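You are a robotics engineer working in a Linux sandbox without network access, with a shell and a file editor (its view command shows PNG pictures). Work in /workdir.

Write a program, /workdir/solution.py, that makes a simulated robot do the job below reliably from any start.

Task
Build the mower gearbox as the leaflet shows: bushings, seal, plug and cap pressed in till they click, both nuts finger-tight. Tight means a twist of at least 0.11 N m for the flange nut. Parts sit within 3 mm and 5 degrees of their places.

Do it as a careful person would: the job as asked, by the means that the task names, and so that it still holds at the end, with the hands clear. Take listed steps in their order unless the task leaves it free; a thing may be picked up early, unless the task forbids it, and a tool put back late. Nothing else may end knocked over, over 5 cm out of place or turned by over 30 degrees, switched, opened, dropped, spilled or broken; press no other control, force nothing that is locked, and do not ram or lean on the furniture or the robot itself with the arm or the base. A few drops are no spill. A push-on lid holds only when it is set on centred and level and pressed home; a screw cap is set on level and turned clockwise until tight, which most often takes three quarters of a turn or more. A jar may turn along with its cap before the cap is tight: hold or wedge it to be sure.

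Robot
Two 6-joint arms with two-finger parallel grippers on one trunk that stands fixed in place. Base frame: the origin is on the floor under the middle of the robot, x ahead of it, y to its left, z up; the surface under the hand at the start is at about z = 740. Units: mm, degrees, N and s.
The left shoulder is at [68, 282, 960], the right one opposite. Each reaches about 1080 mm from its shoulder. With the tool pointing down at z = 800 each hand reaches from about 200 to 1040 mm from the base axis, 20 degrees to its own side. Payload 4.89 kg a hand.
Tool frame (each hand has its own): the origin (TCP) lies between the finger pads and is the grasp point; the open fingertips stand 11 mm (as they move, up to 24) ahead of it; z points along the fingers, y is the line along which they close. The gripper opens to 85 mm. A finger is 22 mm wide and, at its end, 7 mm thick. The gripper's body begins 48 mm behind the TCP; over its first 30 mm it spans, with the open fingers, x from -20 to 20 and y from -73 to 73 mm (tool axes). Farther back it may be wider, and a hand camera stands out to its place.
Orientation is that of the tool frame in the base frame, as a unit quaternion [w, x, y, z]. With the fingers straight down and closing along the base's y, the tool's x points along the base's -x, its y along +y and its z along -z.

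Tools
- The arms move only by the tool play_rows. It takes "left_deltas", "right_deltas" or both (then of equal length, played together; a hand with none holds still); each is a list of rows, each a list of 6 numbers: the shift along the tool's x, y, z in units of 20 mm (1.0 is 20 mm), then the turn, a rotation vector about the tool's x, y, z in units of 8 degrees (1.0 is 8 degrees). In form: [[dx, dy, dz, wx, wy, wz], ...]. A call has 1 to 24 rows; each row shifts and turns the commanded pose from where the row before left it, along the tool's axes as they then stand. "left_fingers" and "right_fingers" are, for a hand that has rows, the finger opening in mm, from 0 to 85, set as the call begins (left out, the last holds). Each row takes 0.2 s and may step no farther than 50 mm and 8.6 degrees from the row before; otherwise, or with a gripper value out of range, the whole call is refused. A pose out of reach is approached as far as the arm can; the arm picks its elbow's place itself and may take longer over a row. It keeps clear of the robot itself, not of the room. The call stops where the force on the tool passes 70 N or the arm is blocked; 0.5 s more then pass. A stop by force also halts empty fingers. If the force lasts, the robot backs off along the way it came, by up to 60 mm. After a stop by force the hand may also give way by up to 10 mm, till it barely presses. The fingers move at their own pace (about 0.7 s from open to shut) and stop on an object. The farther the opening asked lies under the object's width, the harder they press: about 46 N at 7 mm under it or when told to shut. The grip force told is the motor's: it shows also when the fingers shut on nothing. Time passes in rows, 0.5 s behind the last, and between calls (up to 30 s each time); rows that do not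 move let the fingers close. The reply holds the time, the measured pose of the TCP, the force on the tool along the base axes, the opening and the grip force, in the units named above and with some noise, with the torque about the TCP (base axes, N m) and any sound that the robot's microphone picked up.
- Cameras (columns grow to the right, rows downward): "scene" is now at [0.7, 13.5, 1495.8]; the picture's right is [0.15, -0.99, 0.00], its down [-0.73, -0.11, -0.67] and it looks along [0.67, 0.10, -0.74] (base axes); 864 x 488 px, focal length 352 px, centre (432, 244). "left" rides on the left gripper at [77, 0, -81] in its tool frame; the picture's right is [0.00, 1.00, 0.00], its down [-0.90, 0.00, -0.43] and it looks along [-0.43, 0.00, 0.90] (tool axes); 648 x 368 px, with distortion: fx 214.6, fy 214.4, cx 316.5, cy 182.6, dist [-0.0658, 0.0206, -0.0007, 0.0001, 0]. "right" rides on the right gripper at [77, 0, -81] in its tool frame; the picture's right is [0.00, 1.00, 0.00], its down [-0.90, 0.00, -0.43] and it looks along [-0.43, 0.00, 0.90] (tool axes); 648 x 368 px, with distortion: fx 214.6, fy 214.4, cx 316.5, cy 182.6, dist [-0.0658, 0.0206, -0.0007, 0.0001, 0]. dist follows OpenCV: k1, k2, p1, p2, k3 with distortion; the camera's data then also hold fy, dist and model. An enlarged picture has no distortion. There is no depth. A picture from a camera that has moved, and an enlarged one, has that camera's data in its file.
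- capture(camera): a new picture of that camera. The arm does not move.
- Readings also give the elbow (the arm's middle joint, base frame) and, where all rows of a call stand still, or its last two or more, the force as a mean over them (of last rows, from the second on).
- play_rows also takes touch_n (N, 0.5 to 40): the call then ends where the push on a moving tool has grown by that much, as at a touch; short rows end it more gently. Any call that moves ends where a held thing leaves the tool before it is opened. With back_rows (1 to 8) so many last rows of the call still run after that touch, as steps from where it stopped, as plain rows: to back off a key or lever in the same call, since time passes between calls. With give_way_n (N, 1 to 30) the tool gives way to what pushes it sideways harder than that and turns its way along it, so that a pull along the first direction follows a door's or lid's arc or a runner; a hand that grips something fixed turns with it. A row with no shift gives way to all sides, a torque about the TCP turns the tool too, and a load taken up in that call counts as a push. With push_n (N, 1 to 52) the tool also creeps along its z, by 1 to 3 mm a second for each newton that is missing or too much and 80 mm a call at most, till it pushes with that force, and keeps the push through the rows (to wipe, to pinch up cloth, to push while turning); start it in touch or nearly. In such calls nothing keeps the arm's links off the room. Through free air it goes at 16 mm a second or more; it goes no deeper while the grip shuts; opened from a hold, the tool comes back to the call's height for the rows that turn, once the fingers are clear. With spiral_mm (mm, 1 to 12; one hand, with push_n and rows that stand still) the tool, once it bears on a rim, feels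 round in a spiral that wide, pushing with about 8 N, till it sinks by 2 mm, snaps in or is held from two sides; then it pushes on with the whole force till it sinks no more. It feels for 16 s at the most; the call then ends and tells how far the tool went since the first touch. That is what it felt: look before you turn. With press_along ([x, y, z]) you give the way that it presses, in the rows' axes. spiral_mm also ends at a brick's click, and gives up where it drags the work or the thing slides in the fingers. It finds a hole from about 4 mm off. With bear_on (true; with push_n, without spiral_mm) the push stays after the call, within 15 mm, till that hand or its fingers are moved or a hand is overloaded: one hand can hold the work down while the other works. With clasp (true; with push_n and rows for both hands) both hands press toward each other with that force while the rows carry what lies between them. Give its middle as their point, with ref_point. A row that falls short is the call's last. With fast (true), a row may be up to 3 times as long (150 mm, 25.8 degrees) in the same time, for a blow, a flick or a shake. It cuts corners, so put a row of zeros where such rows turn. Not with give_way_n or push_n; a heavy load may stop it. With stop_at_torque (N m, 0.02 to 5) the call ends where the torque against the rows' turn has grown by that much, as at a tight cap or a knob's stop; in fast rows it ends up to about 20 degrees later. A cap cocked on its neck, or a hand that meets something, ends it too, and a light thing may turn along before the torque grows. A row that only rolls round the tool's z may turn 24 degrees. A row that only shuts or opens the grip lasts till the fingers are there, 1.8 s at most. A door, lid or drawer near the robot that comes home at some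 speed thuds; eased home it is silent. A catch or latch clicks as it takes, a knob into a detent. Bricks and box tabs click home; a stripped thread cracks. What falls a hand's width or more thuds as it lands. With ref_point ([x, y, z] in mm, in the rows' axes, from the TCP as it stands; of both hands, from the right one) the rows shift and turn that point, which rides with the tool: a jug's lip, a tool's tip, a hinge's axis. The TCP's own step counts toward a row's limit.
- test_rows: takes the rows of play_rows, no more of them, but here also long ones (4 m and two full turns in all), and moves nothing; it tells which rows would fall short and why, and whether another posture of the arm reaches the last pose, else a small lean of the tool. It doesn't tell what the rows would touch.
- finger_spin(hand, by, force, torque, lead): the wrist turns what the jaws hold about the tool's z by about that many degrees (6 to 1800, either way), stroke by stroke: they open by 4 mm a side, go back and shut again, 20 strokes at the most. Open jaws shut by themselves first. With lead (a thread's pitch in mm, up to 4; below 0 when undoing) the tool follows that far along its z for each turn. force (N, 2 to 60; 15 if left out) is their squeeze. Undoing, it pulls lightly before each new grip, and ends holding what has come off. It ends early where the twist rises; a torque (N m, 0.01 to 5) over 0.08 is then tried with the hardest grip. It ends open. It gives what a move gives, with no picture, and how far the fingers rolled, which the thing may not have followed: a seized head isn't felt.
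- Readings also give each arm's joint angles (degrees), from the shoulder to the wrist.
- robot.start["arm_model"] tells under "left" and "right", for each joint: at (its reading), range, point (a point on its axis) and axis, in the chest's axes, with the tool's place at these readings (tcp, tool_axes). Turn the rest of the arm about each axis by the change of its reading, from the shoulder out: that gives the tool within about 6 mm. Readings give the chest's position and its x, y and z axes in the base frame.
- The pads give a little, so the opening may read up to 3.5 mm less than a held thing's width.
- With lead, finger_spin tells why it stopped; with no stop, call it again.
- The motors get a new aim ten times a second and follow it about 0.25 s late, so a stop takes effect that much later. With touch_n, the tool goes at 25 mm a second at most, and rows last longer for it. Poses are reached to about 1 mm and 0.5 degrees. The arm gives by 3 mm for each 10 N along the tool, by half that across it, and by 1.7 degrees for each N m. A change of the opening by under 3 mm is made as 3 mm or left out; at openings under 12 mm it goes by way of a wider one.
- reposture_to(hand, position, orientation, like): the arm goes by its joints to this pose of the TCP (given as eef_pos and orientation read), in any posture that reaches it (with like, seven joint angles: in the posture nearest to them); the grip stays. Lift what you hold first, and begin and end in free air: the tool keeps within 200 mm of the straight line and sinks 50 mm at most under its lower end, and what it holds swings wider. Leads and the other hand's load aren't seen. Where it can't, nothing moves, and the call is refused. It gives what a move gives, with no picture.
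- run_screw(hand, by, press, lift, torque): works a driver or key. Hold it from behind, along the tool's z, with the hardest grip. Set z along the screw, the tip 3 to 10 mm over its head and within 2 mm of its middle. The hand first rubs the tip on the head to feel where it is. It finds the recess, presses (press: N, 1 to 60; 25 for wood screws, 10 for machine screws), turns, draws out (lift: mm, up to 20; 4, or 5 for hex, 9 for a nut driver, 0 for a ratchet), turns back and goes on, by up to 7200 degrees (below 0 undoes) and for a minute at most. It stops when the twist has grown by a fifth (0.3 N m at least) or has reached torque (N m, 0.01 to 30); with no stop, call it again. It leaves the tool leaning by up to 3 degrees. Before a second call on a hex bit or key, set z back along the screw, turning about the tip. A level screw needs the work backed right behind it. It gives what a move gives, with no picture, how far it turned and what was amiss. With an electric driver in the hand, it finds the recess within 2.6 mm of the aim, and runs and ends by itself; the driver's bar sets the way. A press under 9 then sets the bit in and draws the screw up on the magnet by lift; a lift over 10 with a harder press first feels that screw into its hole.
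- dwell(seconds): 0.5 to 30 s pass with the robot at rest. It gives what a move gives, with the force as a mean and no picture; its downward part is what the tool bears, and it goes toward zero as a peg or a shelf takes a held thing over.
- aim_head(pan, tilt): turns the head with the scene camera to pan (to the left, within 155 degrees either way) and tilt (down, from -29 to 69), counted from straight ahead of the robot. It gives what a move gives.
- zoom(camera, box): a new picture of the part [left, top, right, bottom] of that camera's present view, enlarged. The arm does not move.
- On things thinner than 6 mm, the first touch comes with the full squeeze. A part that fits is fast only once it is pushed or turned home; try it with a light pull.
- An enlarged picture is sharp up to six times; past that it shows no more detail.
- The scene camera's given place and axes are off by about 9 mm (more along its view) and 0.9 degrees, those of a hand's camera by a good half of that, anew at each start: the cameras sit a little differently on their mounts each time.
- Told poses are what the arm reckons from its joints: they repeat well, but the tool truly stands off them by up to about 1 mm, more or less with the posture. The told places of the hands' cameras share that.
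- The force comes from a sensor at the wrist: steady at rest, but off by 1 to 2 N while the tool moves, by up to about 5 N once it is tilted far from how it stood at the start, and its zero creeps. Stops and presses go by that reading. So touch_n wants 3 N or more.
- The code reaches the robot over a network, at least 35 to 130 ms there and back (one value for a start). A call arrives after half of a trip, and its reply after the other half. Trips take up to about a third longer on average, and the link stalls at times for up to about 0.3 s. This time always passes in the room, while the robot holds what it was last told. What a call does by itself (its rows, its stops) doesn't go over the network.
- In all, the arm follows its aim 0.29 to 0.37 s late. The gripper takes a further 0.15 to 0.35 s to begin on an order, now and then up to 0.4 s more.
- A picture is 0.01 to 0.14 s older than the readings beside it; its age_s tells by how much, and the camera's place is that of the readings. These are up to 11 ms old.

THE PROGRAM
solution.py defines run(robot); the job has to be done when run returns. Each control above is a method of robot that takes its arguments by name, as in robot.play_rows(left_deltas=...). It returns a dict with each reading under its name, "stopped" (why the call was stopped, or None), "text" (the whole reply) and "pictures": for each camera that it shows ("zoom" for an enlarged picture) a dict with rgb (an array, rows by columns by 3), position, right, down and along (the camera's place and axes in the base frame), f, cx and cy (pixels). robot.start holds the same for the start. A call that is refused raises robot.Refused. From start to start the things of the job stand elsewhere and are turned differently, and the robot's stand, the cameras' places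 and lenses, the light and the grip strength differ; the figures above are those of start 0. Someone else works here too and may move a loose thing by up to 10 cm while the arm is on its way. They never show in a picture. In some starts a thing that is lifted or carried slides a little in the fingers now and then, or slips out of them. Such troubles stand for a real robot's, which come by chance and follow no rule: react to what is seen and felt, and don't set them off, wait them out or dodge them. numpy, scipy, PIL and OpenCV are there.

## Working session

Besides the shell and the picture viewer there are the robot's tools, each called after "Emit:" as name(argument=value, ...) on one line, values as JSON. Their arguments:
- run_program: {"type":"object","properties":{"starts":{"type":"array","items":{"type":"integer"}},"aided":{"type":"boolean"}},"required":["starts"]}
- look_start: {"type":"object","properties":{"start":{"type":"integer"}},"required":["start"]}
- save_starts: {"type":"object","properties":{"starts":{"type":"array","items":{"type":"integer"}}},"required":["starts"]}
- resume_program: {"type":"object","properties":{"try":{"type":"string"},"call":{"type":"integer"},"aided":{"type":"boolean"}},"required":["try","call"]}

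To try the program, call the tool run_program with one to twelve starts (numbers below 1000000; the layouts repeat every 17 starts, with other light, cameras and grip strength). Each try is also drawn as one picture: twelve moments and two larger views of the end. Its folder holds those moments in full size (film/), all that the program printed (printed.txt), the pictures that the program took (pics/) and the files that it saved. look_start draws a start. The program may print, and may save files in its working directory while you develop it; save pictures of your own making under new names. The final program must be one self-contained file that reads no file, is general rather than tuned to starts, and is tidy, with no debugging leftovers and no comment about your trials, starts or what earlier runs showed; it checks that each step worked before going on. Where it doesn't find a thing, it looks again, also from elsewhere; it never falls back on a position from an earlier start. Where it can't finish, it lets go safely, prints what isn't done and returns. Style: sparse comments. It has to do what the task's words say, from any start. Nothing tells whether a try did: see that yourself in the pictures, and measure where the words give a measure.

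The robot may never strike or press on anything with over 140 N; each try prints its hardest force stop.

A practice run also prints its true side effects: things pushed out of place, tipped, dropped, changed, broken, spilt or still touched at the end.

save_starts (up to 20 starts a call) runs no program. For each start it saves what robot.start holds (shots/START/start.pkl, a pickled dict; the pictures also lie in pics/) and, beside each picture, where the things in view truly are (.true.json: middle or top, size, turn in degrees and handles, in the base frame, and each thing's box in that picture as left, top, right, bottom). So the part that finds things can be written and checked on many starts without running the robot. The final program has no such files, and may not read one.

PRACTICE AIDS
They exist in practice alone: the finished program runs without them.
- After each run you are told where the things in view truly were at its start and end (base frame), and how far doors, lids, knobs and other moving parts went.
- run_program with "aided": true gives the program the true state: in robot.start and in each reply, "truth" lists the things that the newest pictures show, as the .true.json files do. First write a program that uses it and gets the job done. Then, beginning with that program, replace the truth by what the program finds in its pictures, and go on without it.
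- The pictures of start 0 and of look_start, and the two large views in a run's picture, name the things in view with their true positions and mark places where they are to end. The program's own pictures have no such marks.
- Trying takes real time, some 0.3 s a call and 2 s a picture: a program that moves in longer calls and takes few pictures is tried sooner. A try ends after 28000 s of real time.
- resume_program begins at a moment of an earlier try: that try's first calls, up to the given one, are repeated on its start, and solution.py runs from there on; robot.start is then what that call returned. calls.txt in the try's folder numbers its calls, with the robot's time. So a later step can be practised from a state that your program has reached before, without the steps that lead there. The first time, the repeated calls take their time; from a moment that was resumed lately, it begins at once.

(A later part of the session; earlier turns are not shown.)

```bash
cd /workdir/dev; cat S.py; echo ------; cat /tmp/r1.py; echo ------; cat ev.sh; echo -----; cat devhooks.py tail_run.py tail_inject.py tail_nasty.py 2>/dev/null; ls; ls /workdir/runs | tail -15
```

```text
import sys,pickle,glob,json,time; sys.path.insert(0,'/workdir/dev')
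from build import source
open('/tmp/_sol.py','w').write(source())
exec(compile(source(),'/tmp/_sol.py','exec'))
np.set_printoptions(suppress=True,precision=2,linewidth=200)
def draw(view,things,others=(),sc=1,col=(0,255,0),im=None):
    if im is None: im=cv2.resize(view.rgb[...,::-1],None,fx=sc,fy=sc,interpolation=cv2.INTER_CUBIC).copy()
    for t in things:
        for q in view.trace(t,others)[1]: cv2.circle(im,tuple((((q+.5)*sc-.5)*16).astype(int).tolist()),12,col,-1,cv2.LINE_AA,4)
    return im
def sheet(ims,cols,path='/tmp/a.png',w=None):
    w=w or ims[0].shape[1]; h=int(ims[0].shape[0]*w/ims[0].shape[1]); ims=[cv2.resize(i,(w,h),interpolation=cv2.INTER_AREA) for i in ims]
    while len(ims)%cols: ims.append(ims[0]*0)
    cv2.imwrite(path,np.vstack([np.hstack(ims[k:k+cols]) for k in range(0,len(ims),cols)]))
def label(im,t): cv2.putText(im,t,(4,18),0,.55,(0,0,0),3); cv2.putText(im,t,(4,18),0,.55,(0,255,255),1); return im
NAMES={'gear case':CASE,'gear cover':COVER,'bronze bushing':BUSHING,'input shaft':INPUT,'idler shaft':IDLER,'cluster gear':CLUSTER,'output gear':OUTPUT,'dowel pin':DOWEL,'flange nut':NUT,'vent plug':PLUG,'oil seal':SEAL,'drive pulley':PULLEY,'push cap':CAP}
def truth(start):
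    out=[]
    for f in glob.glob(f'/workdir/shots/{start%17}/pics/*.true.json'):
        for t in json.load(open(f))['things']:
            if not any(o['name']==t['name'] and o['centre']==t['centre'] for o in out): out.append(t)
    return out
def view_of(r,fix,w=85): return View(r,fix,[Thing(Shape('g',[],boxes=gripper_boxes(w)[3:]),r['tcp'])])
def load_survey(d):
    o=pickle.load(open(d+'/survey.pkl','rb')); fix={h:Camera() for h in ('left','right')}; V={}; info={}
    for h in fix:
        n,T,raws=o[h+'_cal']; sh={'case':CASE,'cover':COVER}[n]; vs=[view_of(r,fix[h]) for r in raws]; th=Thing(sh,T)
        q=calibrate(th,vs)
        info[h]=(th,q,vs); V[h]=[view_of(r,fix[h]) for r in o['tiles'][h]]
    return o,fix,V,info
class _U(pickle.Unpickler):
    def persistent_load(s,k): return None if k=='robot' else globals()[k]
    def find_class(s,m,n): return globals()[n] if n in globals() and not m.startswith(('numpy','builtins')) else super().find_class(m,n)
def load_state(p): return _U(open(p,'rb')).load()[1]
def note(*a): print("   ",*["%.2f"%x if isinstance(x,(float,np.floating)) else x for x in a])
def bench_map(job,sc=3):
    B=job.bench; im=np.dstack([B.wood*90+B.sure*25,B.wood*90+B.sure*25,B.wood*90+B.covered*40]).astype('u1')
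    for p in B.strangers: ij=np.int32((p[:2]-LOW)/CELL+.5); im[ij[0],ij[1]]=(0,(p[2]>830)*160,min(120+p[2]-740,255))
    im=cv2.resize(im,None,fx=sc,fy=sc,interpolation=cv2.INTER_NEAREST)
    for t in job.things(): ij=np.clip(np.int32((t.skin()[:,:2]-LOW)/CELL*sc+.5),0,np.array(im.shape[:2])-1); im[ij[:,0],ij[:,1]]=(0,255,0)
    return np.ascontiguousarray(im[::-1,::-1])
def pic(f):
    j=json.load(open(f+'.json')); j['rgb']=cv2.imread(f+'.png')[...,::-1].copy(); return j
MOUNT=move(77,0,-81); MOUNT[:3,:3]=np.c_[[0,1,0],[-0.9011,0,-0.4336],[-0.4336,0,0.9011]]
def view_file(f,cam,w=85):
    p=pic(f); return View(p,cam,[Thing(Shape('g',[],boxes=gripper_boxes(w)[3:]),told_pose(p)@inv(MOUNT))])
def zooms(d): return [f[:-4] for f in sorted(glob.glob(d+'/pics/*_zoom.png'))]
def scan_views(d):
    z=zooms(d)[:16 if int(d.split('/')[-1][:3])<22 else 20]; cams=[Camera(),Camera()]
    return [[view_file(f,cams[k]) for f in z[k::2]] for k in (0,1)]
def show(*a): pass
def load_view(f):
    d=_U(open(f,'rb')).load(); T=d['told']; K=d['K']
    p=dict(rgb=cv2.imdecode(d['png'],1)[...,::-1].copy(),position=T[:3,3],right=T[:3,0],down=T[:3,1],along=T[:3,2],f=K[0,0],cx=K[0,2],cy=K[1,2])
    return View(p,d['camera'],d['blockers']),d['things'],d['others']
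------
# offline: planner on old states with the wall; rake and undo dry runs
exec(open('/workdir/dev/S.py').read())
import sys
class R:
    def __init__(s,n): s.start=pickle.load(open(f'/workdir/shots/{n%17}/start.pkl','rb'))
def old(s,k):
    o=load_state(f'/workdir/runs/021_start{s}/state_{k}.pkl'); job=Builder(R(s)); B=job.bench
    job.case,job.built,job.done=o.case,o.built,o.done
    B.loose,B.rack,B.strangers,B.spikes=o.bench.loose,o.bench.rack,o.bench.strangers,o.bench.spikes
    for n in ('covered','wood','sure'): getattr(B,n)[32:]=getattr(o.bench,n)
    B.back=max(t.skin()[:,0].max() for t in job.things())+150
    B.wall=np.mgrid[B.back:B.back+50:40,LOW[1]:HIGH[1]:20,BENCH:BENCH+420:20].reshape(3,-1).T
    for h,g in zip(job.hands,o.hands): h.camera=g.camera
    return job
if __name__=='__main__':
  for s in range(51,63)[int(sys.argv[1])::2]:
    job=old(s,0); out=[]; wall=job.bench.wall
    for t in job.bench.loose:
        res=[]
        for w in (wall[:0],wall):
            job.bench.wall=w
            p=next((p for pitch in PITCHES for p in job.grasps(t,pitch,GRIPS[t.shape])),None)
            if p is None: res.append(None); continue
            large=t.shape not in KIT
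            T=job.lookout(p.hand,apply(t.T,(0,0,min(t.shape.height,50))),p.yaw,235,0,6*large)
            sp=job.bench.spikes; job.bench.spikes=sp[:0]; T0=job.lookout(p.hand,apply(t.T,(0,0,min(t.shape.height,50))),p.yaw,235,0,6*large); job.bench.spikes=sp
            res.append((p.hand.name,round(p.yaw),p.pitch,None if T is None else T[:3,3].round().tolist(),T is not None and T0 is not None and np.allclose(T,T0)))
        if res[0]!=res[1] or res[1] is None or not res[1][-1]: out.append((t.shape.name,res))
    print(s,out,flush=True)
------
#!/bin/bash
grep -E "DROP|dropped|TRUTH \[\(|EXAM|TROUBLE|pinch|put down|=== state|gone|large|plan |second|inspect [a-z]|examine [a-z]|stock" $1/log.txt | sed -e 's/np.float[0-9]*(\([-0-9]*\.[0-9]\)[0-9e-]*)/\1/g' -e 's/, every=0, phase=0//; s/, squeeze=10//' | cut -c1-${2:-190}
-----

import pickle, time, os, traceback
np.set_printoptions(suppress=True, precision=2, linewidth=250)
LOG = open('log.txt', 'w', buffering=1)
def note(*a):
    LOG.write('      ' + ' '.join('%.2f' % x if isinstance(x, (float, np.floating)) else str(x) for x in a) + '\n')
class Spy:
    def __init__(s, robot, n=0): s.r, s.n, s.start, s.Refused, s.t0 = robot, n, robot.start, robot.Refused, time.time(); s.truth = robot.start.get('truth')
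    def __getattr__(s, name):
        def f(**k):
            s.n += 1; r = getattr(s.r, name)(**k); s.truth = r.get('truth', s.truth)
            if name not in ('zoom', 'capture'):
                o = ' '.join(f"{a}={len(b) if a.endswith('deltas') else round(b, 1) if isinstance(b, float) else b}" for a, b in k.items()).replace('_deltas', '')
                hs = [h for h in ('left', 'right') if h + '_deltas' in k or k.get('hand') == h]
                st = ' '.join(f"{r[h + '_eef_pos']} F{r[h + '_ft_force']} w{r[h + '_gripper_width']}" for h in hs)
                extra = [l for l in r['text'].split('\n') if not l.startswith(('time', 'left_', 'right_', 'left joints', 'right joints', 'chest', 'head pan'))]
                LOG.write(f"#{s.n} t={r.get('time')} r={time.time()-s.t0:.0f} {name.replace('play_rows', '')} {o} {st} {' | '.join(extra).replace('the force on the tool changed by as much as was asked; the commanded pose now lies on the row' + chr(39) + 's line, as far along as the tool got', 'TOUCH')}\n")
            return r
        return f
class P(pickle.Pickler):
    def persistent_id(s, o):
        if isinstance(o, Spy): return 'robot'
        if isinstance(o, (type, Shape, Grip)):
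            for k, v in globals().items():
                if v is o: return k
class U(pickle.Unpickler):
    def persistent_load(s, k): return s.robot if k == 'robot' else globals()[k]
def save(job, tag):
    n = job.rig.robot.n
    P(open(f'state_{tag}.pkl', 'wb')).dump((n, job)); LOG.write(f'=== state {tag} at call {n}\n')
def load(spy, path):
    u = U(open(path, 'rb')); u.robot = spy; spy.n, job = u.load(); return job
def show(tag, view, things, others=()):
    """dev: overlay picture and everything needed to refit offline"""
    os.makedirs('v', exist_ok=True); n = len(os.listdir('v')) // 2
    im = np.ascontiguousarray(view.rgb[..., ::-1]).copy(); raw = cv2.imencode('.png', im)[1]
    for t in things:
        for q in view.trace(t, others)[1]: cv2.circle(im, tuple((q * 16).astype(int).tolist()), 10, (0, 255, 0), -1, cv2.LINE_AA, 4)
    cv2.imwrite(f'v/{n:03d}_{tag}.jpg', im)
    P(open(f'v/{n:03d}_{tag}.pkl', 'wb')).dump(dict(png=raw, told=view.told, K=view.K, camera=view.camera, blockers=view.blockers, things=list(things), others=list(others)))
    note('view', n, tag)

CENTRES = [(576,249),(770,197),(855,-20),(608,101),(688,-42),(695,50),(425,143),(637,73),(865,212),(700,-37),(914,2),(527,94),(694,74),(534,37),(825,48),(584,-87),(656,57)]
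def layout(robot):
    t = robot.start.get('truth') or []; t = t['things'] if isinstance(t, dict) else t
    for x in t:
        if x['name'] == 'gear case': return int(norm(np.subtract(CENTRES, x['centre'][:2]), axis=1).argmin())
RESUME, LAST = None, 99
_Builder = Builder
def run(robot):
    import resource
    spy = Spy(robot); first = -1
    if RESUME: job = load(spy, RESUME[0]); first = RESUME[1]
    else: job = Builder(spy); job.persist(job.explore)
    try:
        if first < 0: save(job, -1); job.persist(job.bring_case)
        while job.open_seats():
            k = len(job.done)
            save(job, f'{k}u{job.undone}' if job.undone else k); note('mem', resource.getrusage(0).ru_maxrss // 1024, 'cpu', time.process_time())
            if k == LAST: return
            job.persist(job.install)
        print('The gearbox is built.')
    except SETBACKS as t: print('Stopped', len(job.done), t)
    except Exception: print(traceback.format_exc()); note(traceback.format_exc()); return
    try: job.persist(job.withdraw)
    except Trouble as t: print('not clear', t)
    print('troubles:', [l.strip()[8:70] for l in open('log.txt') if 'TROUBLE' in l][:10])

NAME = {CASE: 'gear case', COVER: 'gear cover', BUSHING: 'bronze bushing', INPUT: 'input shaft', IDLER: 'idler shaft', CLUSTER: 'cluster gear', OUTPUT: 'output gear', DOWEL: 'dowel pin', NUT: 'flange nut', PLUG: 'vent plug', SEAL: 'oil seal', PULLEY: 'drive pulley', CAP: 'push cap'}
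def truths(job): t = job.rig.robot.truth or []; return t['things'] if isinstance(t, dict) else t
_examine = Finder.examine
def examine(job, thing):
    ok = _examine(job, thing)
    LOG.write(f"EXAM {thing.shape.name} {ok} lean={lean(thing.T):.0f} {thing.middle} true={[(t['centre'], t['tilt']) for t in truths(job) if t['name'] == NAME[thing.shape] and norm(thing.middle[:2] - t['centre'][:2]) < 60]}\n")
    return ok
Finder.examine = examine
_strays = Bench.strays
def strays(B, views, shapes, known):
    for v in views[:2] * (len(views) < 5): show('wide', v, [], known)
    return _strays(B, views, shapes, known)
Bench.strays = strays
_recover = Builder.recover
def recover(job, looks):
    try: return _recover(job, looks)
    finally: LOG.write(f"TRUTH {[(t['name'], t['centre'], t['tilt']) for t in truths(job) if t.get('tilt', 0) > 4 and t['name'] in NAME.values()]}\n")
Builder.recover = recover
_go = Rig.go
INJ = dict(rng=None, n=0)
def go(rig, paths, fingers=None):
    hand = next((h for h in paths if h.load), None)
    if INJ['rng'] is None: INJ['rng'] = np.random.default_rng(int(abs(rig.robot.start['left_eef_pos'][0]) * 10) + SEED)
    rng = INJ['rng']
    if hand and len(paths) == 1 and hand.load.shape is not CASE and hand.grasp is GRIPS[hand.load.shape] and INJ['n'] < MOST:
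        aim = hand.aim; rows = hand.rows([*paths[hand], None]); lifting = hand.lowest(aim) < BENCH + 40
        if len(rows) > 5 and rng.random() < CHANCE * (1 if lifting else 0.15) * WEIGHT.get(hand.load.shape, 1):
            k = int(rng.integers(1, min(len(rows) - 3, 14))); w = hand.opening; INJ['n'] += 1
            if not rig.play({hand: rows[:k]}):
                load, hand.load = hand.load, None
                rig.play({hand: (rows[k:k + 4] + [STILL] * 3)[:5]}, min(w + 14, 85)); hand.aim = hand.pose; hand.grip(max(hand.grasp.width - 10, 0)); hand.load = load
                load.T = hand.pose @ hand.hold
                LOG.write(f"DROP {load.shape.name} at {load.middle}\n")
            raise Trouble('injected slip')
        hand.aim = aim
    _go(rig, paths, fingers)
Rig.go = go
Builder.tighten = lambda job, seat: job.hand_for(job.case.place).grip(30)
SEED, CHANCE, MOST, WEIGHT = 0, 0.25, 6, {BUSHING: 0.5, SEAL: 2, PULLEY: 1.5, CAP: 1.5, DOWEL: 0.7}

NASTY = {}
def let_fall(job, hand, poses, drift=0):
    """dev: opens the fingers with the load at the first of these poses that has room"""
    cloud = job.cloud(job.case.place) if hand.load.shape in KIT else np.zeros((0, 3))
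    for P in poses:
        T = P @ inv(hand.hold)
        if hand.reaches(T) and hand.reaches(above(T, 90), -12) and clearance(T, min(hand.opening + 14, 85), cloud) > 3 and norm(apply(P, hand.load.shape.skin[::5])[:, None] - cloud[::3], axis=2).min(initial=99) > 2.5:
            break
    else: return
    most, globals()['MOST'] = MOST, 0
    try: job.travel(hand, T)
    finally: globals()['MOST'] = most
    w = hand.opening; load, hand.load = hand.load, None
    hand.grip(min(w + 14, 85)); hand.go(above(hand.aim, 70)); hand.grip(max(hand.grasp.width - 10, 0)); hand.load = load
    load.T = hand.pose @ hand.hold
    LOG.write(f"DROP nasty {load.shape.name} at {load.middle} in case {gap(job.case.T, P)[:3]}\n")
    raise Trouble('injected slip')
def onto_things(job, hand, rng):
    under = [t for t in job.things(hand.load) if t.shape in (NUT, PLUG, SEAL, PULLEY, CAP, BUSHING) or t.shape is RACK and hand.load.shape is COVER]
    tall = np.vstack([job.bench.strangers, job.bench.wall] + [t.skin() for t in job.things(hand.load)]); tall = tall[tall[:, 2] > BENCH + 26]
    for _ in range(200):
        t = under[rng.integers(len(under))]; T = move(*t.place[:2], BENCH + 32) @ turn(z=heading(hand.load.T) + rng.uniform(-20, 20)) @ move(rng.choice([-1, 1]) * rng.uniform(30, 70) * (1.6 if t.shape is RACK else 1), rng.choice([-1, 1]) * rng.uniform(20, 36))
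        if norm(tall[:, :2] - T[:2, 3], axis=1).min() > 125: yield T
_insert = Builder.insert
def insert(job, hand, seat):
    k = LEAFLET.index(seat); rng = INJ['rng']; mine = SCRIPT.get(layout(job.rig.robot), ())
    if k in mine and k not in NASTY:
        NASTY[k] = 1; C = job.case.T; s = lambda: rng.choice([-1, 1]); yaw = lambda: turn(z=heading(hand.load.T) - heading(C) + rng.uniform(-60, 60))
        job.travel(hand, job.hover(hand, above(job.seat_pose(seat, heading(hand.load.T) - heading(C)) @ inv(hand.hold), CRUISE - seat.z))); job.measure_gearbox(hand); C = job.case.T
        if seat.shape is BUSHING: poses = (C @ move(s() * 51.5, s() * 20.5, 24) @ yaw() for _ in range(60))
        elif seat.shape is DOWEL: poses = (C @ move(rng.uniform(-58, -25), s() * rng.uniform(20, 27), 42) @ yaw() @ turn(y=rng.uniform(-15, 15)) for _ in range(100))
        elif seat.shape is COVER: poses = onto_things(job, hand, rng)
        else: poses = (C @ move(rng.uniform(-55, 55), rng.uniform(-24, 24), rng.uniform(75, 115)) @ yaw() @ turn(y=rng.uniform(-12, 12)) for _ in range(100))
        let_fall(job, hand, poses)
    _insert(job, hand, seat)
Builder.insert = insert
_put_down = Handler.put_down
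def put_down(job, hand):
    if hand.load.shape is CASE and 'case' not in NASTY and 'case' in SCRIPT.get(layout(job.rig.robot), ()):
        NASTY['case'] = 1; let_fall(job, hand, onto_things(job, hand, INJ['rng']))
    _put_down(job, hand)
Handler.put_down = put_down
SCRIPT = {}
S.py
build.py
devhooks.py
dry.py
ev.sh
falls.py
fitcase.py
fitparts.py
ins.py
lf.sh
lg.sh
lib0.py
meas.py
mos.py
src
src_019
src_021
src_023
src_draft
src_tmp
sub.py
tail_drop.py
tail_inject.py
tail_nasty.py
tail_phys.py
tail_run.py
tail_survey.py
tail_x.py
vs.py
022_start63
022_start65
022_start76
023_start63
023_start64
023_start65
023_start66
023_start67
023_start68
023_start69
023_start70
023_start71
023_start72
023_start73
023_start76
```

```bash
cd /workdir/runs; for s in 68 72; do echo == $s; ls 023_start$s | tr '\n' ' '; echo; ../dev/ev.sh 023_start$s 170 | grep -A400 DROP | grep -v "second\|inspect\|plan \|=== state" | head -60; done
```

```text
== 68
calls.txt film film.png log.txt pics printed.txt solution.py state_-1.pkl state_0.pkl state_1.pkl state_2.pkl state_3.pkl state_4.pkl state_5.pkl state_6.pkl state_7.pkl state_8.pkl v 
DROP nasty dowel pin at [545.1  294.19 863.41] in case [-48.17 -26.81  42.  ]
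      TROUBLE injected slip 
      dropped dowel pin [544.8  294.22 852.82]
      examine dowel pin 0.79 1.16 0.44 0.27 [545.34 294.95 762.64] 752.02
EXAM dowel pin True lean=0 [545.34 294.95 762.04] true=[([545.0, 295.0, 762.0], 0)]
      stock [('dowel pin', [825.0, 525.0, 739.0]), ('dowel pin', [545.0, 295.0, 751.0])] of 1
      pinch dowel pin left 2.35 0.00 Grip(tip=18.6, width=9.9, x=0.0, y=0.0) 25.97 0.00
      put down dowel pin [538.03  76.   740.61] 0.18 0.25
      examine dowel pin 0.87 1.28 0.47 0.00 [538.16  76.08 750.97] 740.37
EXAM dowel pin True lean=0 [538.16  76.08 750.37] true=[([538.0, 76.0, 750.0], 0)]
DROP nasty dowel pin at [547.02 295.27 863.11] in case [-47.2  -22.72  42.  ]
      TROUBLE injected slip 
      dropped dowel pin [548.63 293.81 852.74]
      examine dowel pin 0.68 1.36 0.56 90.00 [548.63 290.05 758.24] 753.24
EXAM dowel pin True lean=90 [548.63 290.05 757.64] true=[([549.0, 290.0, 757.0], 90)]
      stock [('dowel pin', [555.0, 281.0, 758.0])] of 1
TRUTH [('dowel pin', [549.0, 290.0, 757.0], 90)]
      put down dowel pin [646.   76.  740.6] 0.02 0.11
      examine dowel pin 0.78 1.15 0.49 0.00 [647.05  75.96 751.14] 740.54
EXAM dowel pin True lean=0 [647.05  75.96 750.54] true=[([647.0, 76.0, 750.0], 0)]
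      put down output gear [561.91  76.   740.61] 0.12 0.23
      examine output gear 0.72 1.10 0.23 0.00 [561.64  75.83 784.11] 740.26
EXAM output gear True lean=0 [561.64  75.83 783.51] true=[([562.0, 76.0, 784.0], 0)]
      put down cluster gear [ 490.04 -152.02  740.68] 0.16 0.01
      examine cluster gear 0.66 0.98 0.61 0.00 [ 489.81 -151.87  756.59] 740.59
EXAM cluster gear True lean=0 [ 489.81 -151.87  755.89] true=[([490.0, -152.0, 756.0], 0)]
      put down idler shaft [477.97 184.   740.6 ] 0.06 0.09
      examine idler shaft 0.95 1.12 0.34 0.00 [477.87 183.85 767.88] 740.38
EXAM idler shaft True lean=0 [477.87 183.85 767.28] true=[([478.0, 184.0, 767.0], 0)]
      put down input shaft [466.03  27.95 740.6 ] 0.07 0.34
      examine input shaft 0.56 1.02 0.19 0.00 [465.37  28.02 786.03] 740.38
EXAM input shaft True lean=0 [465.37  28.02 785.43] true=[([465.0, 28.0, 786.0], 0)]
      TROUBLE the dowel pin cannot be stood up 
      examine dowel pin 0.20 0.21 2.27 90.00 [485.47 186.71 745.72] 740.72
EXAM dowel pin False lean=0 [492.   208.18 751.3 ] true=[]
      examine dowel pin 0.21 0.41 0.79 90.00 [205.6   71.96 745.54] 740.54
EXAM dowel pin False lean=0 [205.    50.06 751.31] true=[]
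      examine dowel pin 0.13 0.27 0.71 73.74 [566.57 162.58 751.39] 743.99
EXAM dowel pin False lean=0 [560.   150.32 751.2 ] true=[]
      examine dowel pin 0.54 1.08 0.53 90.00 [548.68 290.16 757.99] 752.99
EXAM dowel pin True lean=90 [548.68 290.16 757.39] true=[([549.0, 290.0, 757.0], 90)]
      stock [('dowel pin', [647.0, 76.0, 740.0]), ('dowel pin', [542.0, 299.0, 757.0])] of 1
TRUTH [('dowel pin', [549.0, 290.0, 757.0], 90)]
      TROUBLE the dowel pin cannot be stood up 
      examine dowel pin 0.27 0.54 1.46 90.00 [464.89  34.92 745.54] 740.54
EXAM dowel pin False lean=90 [469.23  32.92 745.61] true=[]
      examine dowel pin 0.20 0.29 1.92 90.00 [486.9  192.64 745.67] 740.67
EXAM dowel pin False lean=90 [476.4  186.17 745.61] true=[]
      examine dowel pin 0.63 1.25 0.57 90.00 [548.72 290.04 758.07] 753.07
EXAM dowel pin True lean=90 [548.72 290.04 757.47] true=[([549.0, 290.0, 757.0], 90)]
      stock [('dowel pin', [647.0, 76.0, 740.0]), ('dowel pin', [543.0, 299.0, 757.0])] of 1
TRUTH [('dowel pin', [549.0, 290.0, 757.0], 90)]
      TROUBLE the dowel pin cannot be stood up 
      examine dowel pin 0.23 0.45 0.43 72.94 [875.55 -70.51 751.02] 743.51
EXAM dowel pin False lean=90 [872.55 -78.35 745.72] true=[]
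      examine dowel pin 0.07 -0.04 2.09 0.00 [477.48  42.97 751.18] 740.58
EXAM dowel pin False lean=0 [496.    72.88 751.3 ] true=[]
      examine dowel pin 0.61 1.22 0.57 90.00 [548.65 290.13 758.07] 753.07
EXAM dowel pin True lean=90 [548.65 290.13 757.47] true=[([549.0, 290.0, 757.0], 90)]
      stock [('dowel pin', [647.0, 76.0, 740.0]), ('dowel pin', [555.0, 281.0, 757.0])] of 1
== 72
calls.txt film film.png log.txt pics printed.txt solution.py state_-1.pkl state_0.pkl state_1.pkl state_2.pkl state_3.pkl state_4.pkl state_4u5.pkl state_5.pkl state_5u5.pkl state_5u9.pkl state_6.pkl state_6u5.pkl state_6u9.pkl state_7.pkl state_7u5.pkl state_7u9.pkl state_8.pkl state_8u5.pkl state_8u9.pkl v 
DROP nasty dowel pin at [663.71   8.14 862.85] in case [-47.88 -26.19  42.  ]
      TROUBLE injected slip 
      dropped dowel pin [665.99   8.31 852.5 ]
      examine dowel pin 0.20 0.41 0.59 102.14 [ 658.57 -288.56  778.03] 771.21
EXAM dowel pin False lean=90 [ 682.36 -306.93  778.6 ] true=[]
      examine dowel pin 0.35 0.71 0.27 65.96 [683.27  20.59 761.75] 753.40
EXAM dowel pin True lean=66 [683.27  20.59 761.15] true=[([672.0, 13.0, 757.0], 90)]
      stock [('dowel pin', [675.0, 15.0, 757.0])] of 1
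TRUTH [('dowel pin', [672.0, 13.0, 757.0], 90)]
      put down dowel pin [ 550.   -116.01  740.6 ] 0.03 0.11
      examine dowel pin 0.85 1.25 0.61 0.00 [ 550.52 -115.69  751.53] 740.93
EXAM dowel pin True lean=0 [ 550.52 -115.69  751.03] true=[([551.0, -116.0, 750.0], 0)]
      put down output gear [537.93  76.   740.51] 0.10 0.06
      examine output gear 0.74 1.13 0.28 0.00 [538.37  76.87 784.53] 740.68
EXAM output gear True lean=0 [538.37  76.87 783.93] true=[([538.0, 77.0, 784.0], 0)]
      put down cluster gear [610.09 196.   740.65] 0.31 0.07
      examine cluster gear 0.63 0.92 0.45 0.00 [610.65 196.12 756.8 ] 740.80
EXAM cluster gear True lean=0 [610.65 196.12 756.2 ] true=[([611.0, 196.0, 756.0], 0)]
      put down idler shaft [561.96 -32.   740.6 ] 0.07 0.09
      examine idler shaft 0.93 1.10 0.34 0.00 [562.01 -31.94 767.73] 740.23
EXAM idler shaft True lean=0 [562.01 -31.94 767.23] true=[([562.0, -33.0, 767.0], 0)]
      put down input shaft [ 538.07 -236.    740.51] 0.09 0.07
      examine input shaft 0.56 1.02 0.14 0.00 [ 538.07 -235.57  786.44] 740.79
EXAM input shaft True lean=0 [ 538.07 -235.57  785.94] true=[([538.0, -236.0, 786.0], 0)]
      examine dowel pin 0.36 0.62 1.93 90.00 [673.25  35.62 745.5 ] 740.50
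EXAM dowel pin False lean=66 [687.62  36.81 761.15] true=[([672.0, 15.0, 757.0], 90)]
      TROUBLE the dowel pin is not where it was 
      examine dowel pin 0.23 0.34 2.00 80.18 [722.82 -58.22 746.38] 739.86
EXAM dowel pin False lean=90 [724.89 -46.43 745.5 ] true=[]
      examine dowel pin 0.20 0.37 0.61 90.00 [191.57 215.53 745.61] 740.61
EXAM dowel pin False lean=0 [205.79 233.06 751.2 ] true=[]
      examine dowel pin 0.35 0.23 3.38 77.41 [729.18  22.32 746.01] 739.11
EXAM dowel pin False lean=90 [747.4    3.42 745.49] true=[]
      examine dowel pin 0.25 0.50 1.29 101.94 [726.76  43.67 746.97] 740.18
EXAM dowel pin False lean=0 [726.   46.2 751.1] true=[]
      examine dowel pin 0.31 0.46 0.79 16.79 [ 713.31 -122.73  751.97] 740.75
EXAM dowel pin False lean=90 [ 717.72 -117.34  745.52] true=[]
      stock [('dowel pin', [551.0, -116.0, 740.0])] of 1
TRUTH [('dowel pin', [672.0, 15.0, 757.0], 90)]
      examine dowel pin 0.28 0.55 0.60 99.36 [ 718.28 -102.78  747.71] 741.28
EXAM dowel pin False lean=90 [ 717.42 -119.49  745.5 ] true=[]
      examine dowel pin 0.14 0.28 1.27 90.00 [730.63  43.54 745.56] 740.56
EXAM dowel pin False lean=0 [726.   68.9 751.1] true=[]
      examine dowel pin 0.25 0.50 0.40 101.23 [ 718.97 -308.83  746.64] 739.95
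EXAM dowel pin False lean=90 [ 722.29 -290.08  745.47] true=[]
      examine dowel pin 0.31 0.61 0.44 97.86 [ 703.8  -315.79  781.14] 774.92
EXAM dowel pin False lean=90 [ 713.59 -331.34  745.5 ] true=[]
      examine dowel pin 0.32 0.64 0.61 106.57 [ 695.47 -425.25  746.88] 739.46
EXAM dowel pin False lean=90 [ 699.36 -402.85  745.49] true=[]
      stock [('dowel pin', [551.0, -116.0, 740.0])] of 1
      examine dowel pin 0.22 0.32 0.92 0.00 [730.89  33.22 764.15] 753.55
EXAM dowel pin False lean=90 [731.5   25.4  745.58] true=[]
      examine dowel pin 0.21 0.30 1.56 18.77 [770.13 217.49 746.93] 735.71
EXAM dowel pin False lean=0 [772.  220.3 757.2] true=[]
      examine dowel pin 0.38 0.75 0.63 90.00 [670.86  15.34 757.93] 752.93
EXAM dowel pin True lean=90 [670.86  15.34 757.43] true=[([671.0, 15.0, 757.0], 90)]
      stock [('dowel pin', [677.0, 6.0, 757.0])] of 1
      put down dowel pin [ 537.99 -128.    740.5 ] 0.03 0.11
      examine dowel pin 0.84 1.23 0.62 0.00 [ 537.52 -127.63  751.28] 740.68
EXAM dowel pin True lean=0 [ 537.52 -127.63  750.78] true=[([538.0, -128.0, 750.0], 0)]
```

```bash
cd /workdir/runs; ls 023_start68/v | grep examine | grep jpg | tr '\n' ' '; echo; ls 023_start72/v | grep examine | grep jpg | tr '\n' ' '; cat ../dev/vs.py; grep -n "examine dowel pin 0.54\|examine dowel pin 0.38" -A3 023_start68/log.txt 023_start72/log.txt | cut -c1-150
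```

```text
041_examine.jpg 042_examine.jpg 069_examine.jpg 070_examine.jpg 074_examine.jpg 075_examine.jpg 090_examine.jpg 091_examine.jpg 097_examine.jpg 098_examine.jpg 104_examine.jpg 105_examine.jpg 111_examine.jpg 112_examine.jpg 118_examine.jpg 119_examine.jpg 125_examine.jpg 126_examine.jpg 127_examine.jpg 128_examine.jpg 129_examine.jpg 130_examine.jpg 131_examine.jpg 132_examine.jpg 133_examine.jpg 134_examine.jpg 137_examine.jpg 138_examine.jpg 139_examine.jpg 140_examine.jpg 141_examine.jpg 142_examine.jpg 143_examine.jpg 144_examine.jpg 145_examine.jpg 146_examine.jpg 147_examine.jpg 148_examine.jpg 151_examine.jpg 152_examine.jpg 153_examine.jpg 154_examine.jpg 155_examine.jpg 156_examine.jpg 157_examine.jpg 158_examine.jpg 162_examine.jpg 163_examine.jpg 164_examine.jpg 165_examine.jpg 168_examine.jpg 169_examine.jpg 170_examine.jpg 171_examine.jpg 172_examine.jpg 173_examine.jpg 174_examine.jpg 175_examine.jpg 176_examine.jpg 177_examine.jpg 180_examine.jpg 181_examine.jpg 
005_examine.jpg 006_examine.jpg 075_examine.jpg 076_examine.jpg 077_examine.jpg 078_examine.jpg 084_examine.jpg 085_examine.jpg 091_examine.jpg 092_examine.jpg 098_examine.jpg 099_examine.jpg 105_examine.jpg 106_examine.jpg 112_examine.jpg 113_examine.jpg 114_examine.jpg 115_examine.jpg 116_examine.jpg 117_examine.jpg 118_examine.jpg 119_examine.jpg 120_examine.jpg 121_examine.jpg 122_examine.jpg 123_examine.jpg 124_examine.jpg 125_examine.jpg 162_examine.jpg 163_examine.jpg 164_examine.jpg 165_examine.jpg 166_examine.jpg 167_examine.jpg 168_examine.jpg 169_examine.jpg 170_examine.jpg 171_examine.jpg 180_examine.jpg 181_examine.jpg 182_examine.jpg 183_examine.jpg 184_examine.jpg 185_examine.jpg 191_examine.jpg 192_examine.jpg 198_examine.jpg 199_examine.jpg 205_examine.jpg 206_examine.jpg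 212_examine.jpg 213_examine.jpg 216_examine.jpg 217_examine.jpg 218_examine.jpg 219_examine.jpg 220_examine.jpg 221_examine.jpg 222_examine.jpg 223_examine.jpg 224_examine.jpg 225_examine.jpg 226_examine.jpg 227_examine.jpg 228_examine.jpg 229_examine.jpg 258_examine.jpg 259_examine.jpg 260_examine.jpg 261_examine.jpg 262_examine.jpg 263_examine.jpg 272_examine.jpg 273_examine.jpg 274_examine.jpg 275_examine.jpg 276_examine.jpg 277_examine.jpg 280_examine.jpg 281_examine.jpg 282_examine.jpg 283_examine.jpg 284_examine.jpg 285_examine.jpg 286_examine.jpg 287_examine.jpg 288_examine.jpg 289_examine.jpg 290_examine.jpg 291_examine.jpg 292_examine.jpg 293_examine.jpg 294_examine.jpg 295_examine.jpg 296_examine.jpg 297_examine.jpg 300_examine.jpg 301_examine.jpg 302_examine.jpg 303_examine.jpg 304_examine.jpg 305_examine.jpg 306_examine.jpg 307_examine.jpg 308_examine.jpg 309_examine.jpg 310_examine.jpg 311_examine.jpg 312_examine.jpg 313_examine.jpg 314_examine.jpg 315_examine.jpg 316_examine.jpg 317_examine.jpg 318_examine.jpg 319_examine.jpg 322_examine.jpg 323_examine.jpg 324_examine.jpg 325_examine.jpg 326_examine.jpg 327_examine.jpg 328_examine.jpg 329_examine.jpg 330_examine.jpg 331_examine.jpg 332_examine.jpg 333_examine.jpg 334_examine.jpg 335_examine.jpg 336_examine.jpg 337_examine.jpg 338_examine.jpg 339_examine.jpg 340_examine.jpg 341_examine.jpg 342_examine.jpg 343_examine.jpg 344_examine.jpg 345_examine.jpg import sys,cv2,glob,numpy as np
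ims=[]
for a in sys.argv[1:]:
    if '/' in a: d=a; continue
    f=glob.glob(f'{d}/v/{int(a):03d}_*.jpg')[0]; im=cv2.resize(cv2.imread(f),(600,341),interpolation=cv2.INTER_AREA); t=d[-2:]+' '+f.split('/')[-1][:-4]
    cv2.putText(im,t,(4,18),0,.55,(0,0,0),3); cv2.putText(im,t,(4,18),0,.55,(0,255,255),1); ims.append(im)
while len(ims)%3: ims.append(ims[0]*0)
cv2.imwrite('/tmp/a.png',np.vstack([np.hstack(ims[k:k+3]) for k in range(0,len(ims),3)]))
023_start68/log.txt:727:      examine dowel pin 0.54 1.08 0.53 90.00 [548.68 290.16 757.99] 752.99
023_start68/log.txt-728-      view 133 examine
023_start68/log.txt-729-      view 134 examine
023_start68/log.txt-730-EXAM dowel pin True lean=90 [548.68 290.16 757.39] true=[([549.0, 290.0, 757.0], 90)]
--
023_start72/log.txt:977:      examine dowel pin 0.38 0.75 0.63 90.00 [670.86  15.34 757.93] 752.93
023_start72/log.txt-978-      view 184 examine
023_start72/log.txt-979-      view 185 examine
023_start72/log.txt-980-EXAM dowel pin True lean=90 [670.86  15.34 757.43] true=[([671.0, 15.0, 757.0], 90)]
--
023_start72/log.txt:1147:      examine dowel pin 0.38 0.76 0.84 90.00 [671.22  15.09 757.35] 752.35
023_start72/log.txt-1148-      view 220 examine
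023_start72/log.txt-1149-      view 221 examine
023_start72/log.txt-1150-EXAM dowel pin True lean=90 [671.22  15.09 756.75] true=[([671.0, 15.0, 757.0], 90)]
```

```bash
cd /workdir/runs; python3 ../dev/vs.py ./023_start68 133 134 074 ./023_start72 184 185 077
```

```text
(no output)
```

View /tmp/a.png

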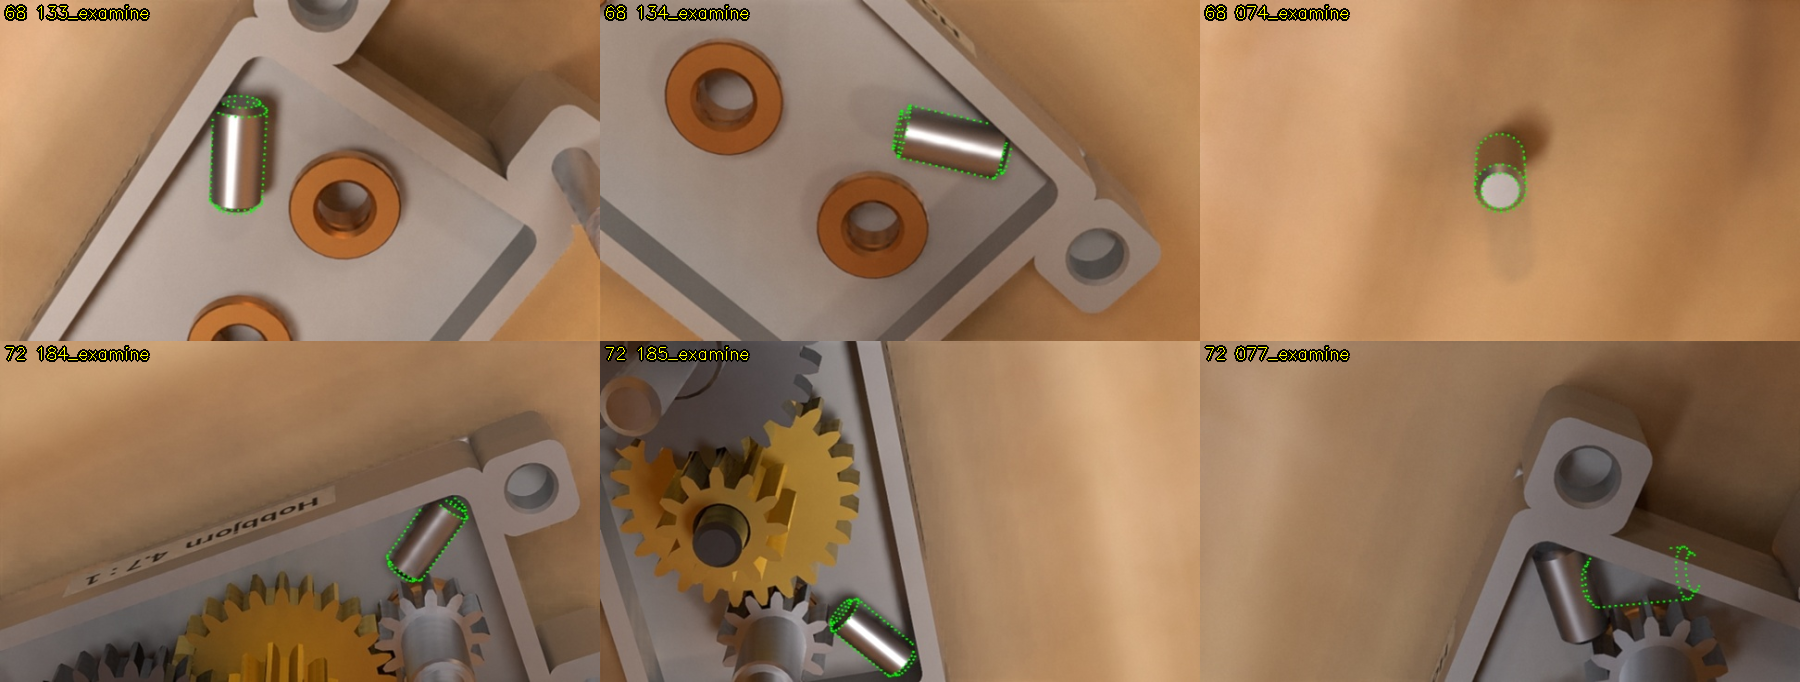

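```bash
cd /workdir/runs; for d in 021_start*; do echo -n "$d: "; head -c 300 $d/printed.txt | tr '\n' ' '; echo; done; grep -n "DROP" 023_start71/log.txt | cut -c1-140; grep -E "DROP|dropped|EXAM|TROUBLE|pinch|put down|gripped|rake" 023_start71/log.txt | sed -e 's/np.float[0-9]*(\([-0-9]*\.[0-9]\)[0-9e-]*)/\1/g' -e 's/, every=0, phase=0//; s/, squeeze=10//' | grep -A45 "DROP.*nut" | cut -c1-170 | head -64
```

```text
021_start51: The gearbox is built. troubles: ['injected slip'] 
021_start52: Stopped 2 the bushing cannot be stood up troubles: ['injected slip', 'the bushing cannot be stood up', 'the bushing cannot be stood up', 'the bushing cannot be stood up', 'the bushing cannot be stood up', 'the bushing cannot be stood up', 'the bushing cannot be stood up', 'the bushing cannot be stoo
021_start53: The gearbox is built. troubles: ['injected slip', 'injected slip', 'injected slip', 'injected slip'] 
021_start54: Stopped 9 injected slip troubles: ['the dowel pin is not where it was', 'injected slip', 'the cover is not where it was', 'the cover is not where it was', 'the cover is not where it was', 'the cover is not where it was', 'the cover is not where it was', 'the cover is not where it was', 'the cover is
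021_start55: Stopped 12 the vent plug is not where it was troubles: ['injected slip', 'injected slip', 'the input shaft is not where it was', 'injected slip', 'injected slip', 'injected slip', 'the vent plug is not where it was', 'the vent plug is not where it was', 'the vent plug is not where it was', 'the vent
021_start56: Stopped 8 the dowel pin was not found troubles: ['injected slip', 'the cluster gear did not go in', 'injected slip', 'the dowel pin cannot be stood up', 'the dowel pin was not found', 'the dowel pin cannot be stood up', 'the dowel pin cannot be stood up', 'the dowel pin is not where it was', 'the do
021_start57: The gearbox is built. troubles: ['injected slip', 'the bushing is not where it was', 'injected slip', 'injected slip', 'injected slip', 'injected slip', 'injected slip', 'a move ended early: stopped in row 8 (left hand): the held thi'] 
021_start58: The gearbox is built. troubles: ['injected slip', 'a move ended early: stopped in row 16 (left hand): the held th', 'a move ended early: stopped in row 11 (left hand): the held th', 'injected slip', 'injected slip'] 
021_start59: Stopped 5 the cluster gear was not found troubles: ['injected slip', 'injected slip', 'injected slip', 'the cluster gear was not found', 'the cluster gear was not found', 'the cluster gear was not found', 'the cluster gear was not found', 'the cluster gear was not found', 'the cluster gear was not f
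021_start60: Stopped 12 the vent plug was not found troubles: ['injected slip', 'the cluster gear did not go in', 'injected slip', "a move ended early: ['left']", "a move ended early: ['left']", 'the vent plug was not found', 'the vent plug was not found', 'the vent plug was not found', 'the vent plug was not fo
021_start61: Stopped 8 the dowel pin cannot be got at troubles: ['injected slip', 'the dowel pin cannot be got at', 'the dowel pin cannot be got at', 'the dowel pin cannot be got at', 'the dowel pin cannot be got at', 'the dowel pin cannot be got at', 'the dowel pin cannot be got at', 'the dowel pin cannot be go
021_start62: The gearbox is built. troubles: ['injected slip', 'the bushing is not where it was', 'the bushing is not where it was', 'the bushing is not where it was', 'the bushing is not where it was', 'the bushing is not where it was', 'injected slip', 'injected slip', 'injected slip', 'injected slip'] 
105:DROP nasty bushing at [556.13  83.36 839.76] in case [-51.5 -20.5  24. ]
579:DROP nasty output gear at [583.89  93.99 961.87] in case [-20.18 -13.13 108.19]
1103:DROP nasty flange nut at [634.1  107.28 930.08] in case [ 26.22   8.42 112.84]
DROP nasty flange nut at [634.1  107.28 930.08] in case [ 26.22   8.42 112.84]
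      TROUBLE injected slip 
      dropped flange nut [634.23 107.35 924.08]
EXAM flange nut True lean=101 [686.88 263.67 747.87] true=[([687.0, 264.0, 748.0], 101)]
      pinch flange nut left -2.32 56.00 Grip(tip=10.6, width=16.0, x=9.9, y=-5.7) 23.05 0.73
      gripped 5.20 0.00 [-1.7, -1.4, 0.6] [ 0.17  0.08 -0.48 -0.17 -0.06 -0.31]
      TROUBLE the flange nut is not where it was 
EXAM flange nut False lean=101 [718.11 725.34 748.43] true=[]
EXAM flange nut True lean=101 [682.37 269.78 748.14] true=[([682.0, 270.0, 748.0], 101)]
      pinch flange nut left -5.71 0.00 Grip(tip=0.9, width=17.5, x=0.1, y=-0.0) 33.58 11.58
      gripped 17.80 32.40 [0.2, -0.5, 1.0] [-0.44  0.26 -0.27  0.01  0.11  0.08]
      put down flange nut [559.07 226.91 749.74] 102.00 1.11
EXAM flange nut True lean=101 [562.53 231.12 747.89] true=[([563.0, 232.0, 748.0], 101)]
      pinch flange nut left -1.02 56.00 Grip(tip=10.6, width=16.0, x=1.1, y=-6.5) 32.05 0.73
      gripped 16.10 35.80 [-0.1, -1.7, 0.4] [ 0.32  0.22  0.14  0.26 -0.07 -0.24]
      put down flange nut [549.72 232.56 741.42] 6.01 39.07
      TROUBLE a move ended early: stopped in row 11 (left hand): the held thing left the tool; the commanded pose is now the measured one 
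      dropped flange nut [549.67 232.74 771.93]
EXAM flange nut True lean=101 [505.65 266.18 748.15] true=[([506.0, 267.0, 748.0], 101)]
      pinch flange nut left -1.01 56.00 Grip(tip=10.6, width=16.0, x=-2.4, y=1.4) 32.05 0.73
      gripped 6.60 0.00 [-1.6, -0.7, 1.0] [ 0.14  0.34 -0.19  0.08  0.    0.13]
      TROUBLE the flange nut is not where it was 
EXAM flange nut True lean=101 [479.26 285.1  747.87] true=[([480.0, 285.0, 748.0], 101)]
      pinch flange nut right -1.93 56.00 Grip(tip=10.2, width=16.1, x=-0.0, y=-0.0) 32.12 1.24
      TROUBLE a move ended early: ['right'] 
      pinch flange nut right -3.71 56.00 Grip(tip=10.6, width=16.0, x=-7.7, y=4.4) 32.05 0.73
      TROUBLE a move ended early: ['right'] 
      pinch flange nut left -5.74 0.00 Grip(tip=0.9, width=17.5, x=0.1, y=-0.0) 33.58 11.58
      gripped 17.80 33.20 [0.1, -0.6, 1.0] [ 0.13 -0.08  0.25 -0.    0.   -0.1 ]
      put down flange nut [552.94 237.08 749.74] 102.00 1.00
EXAM flange nut True lean=101 [550.04 233.29 748.01] true=[([550.0, 234.0, 748.0], 101)]
      pinch flange nut left -6.26 0.00 Grip(tip=0.9, width=17.5, x=0.1, y=-0.0) 33.58 11.58
      gripped 17.50 35.20 [-0.4, -0.7, 1.1] [ 0.04 -0.1  -0.31  0.1   0.05  0.07]
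      put down flange nut [564.93 237.09 749.74] 102.00 0.95
EXAM flange nut True lean=101 [562.22 232.56 747.88] true=[([562.0, 233.0, 748.0], 101)]
      pinch flange nut left -6.11 0.00 Grip(tip=0.9, width=17.5, x=0.1, y=-0.0) 33.58 11.58
      gripped 17.80 35.20 [-0.1, -1.2, 0.9] [ 0.34  0.87 -0.14  0.1   0.06 -0.03]
      put down flange nut [552.94 237.08 749.74] 102.00 0.94
EXAM flange nut True lean=101 [550.26 231.85 748.19] true=[([551.0, 232.0, 748.0], 101)]
      pinch flange nut left -6.25 0.00 Grip(tip=0.9, width=17.5, x=0.1, y=-0.0) 33.58 11.58
      gripped 17.50 35.00 [-0.1, -0.9, 0.8] [-0.49  0.05 -0.73 -0.06  0.1   0.05]
      put down flange nut [552.93 249.09 749.74] 102.00 0.90
EXAM flange nut True lean=101 [550.14 244.43 747.86] true=[([550.0, 245.0, 748.0], 101)]
      pinch flange nut left -6.05 0.00 Grip(tip=8.7, width=16.0, x=3.4, y=-2.0) 32.05 11.58
      gripped 16.10 36.20 [-0.5, -0.9, 1.2] [ 0.84 -0.15 -0.35  0.21 -0.14  0.01]
      put down flange nut [549.99 249.87 749.74] 102.00 0.86
```

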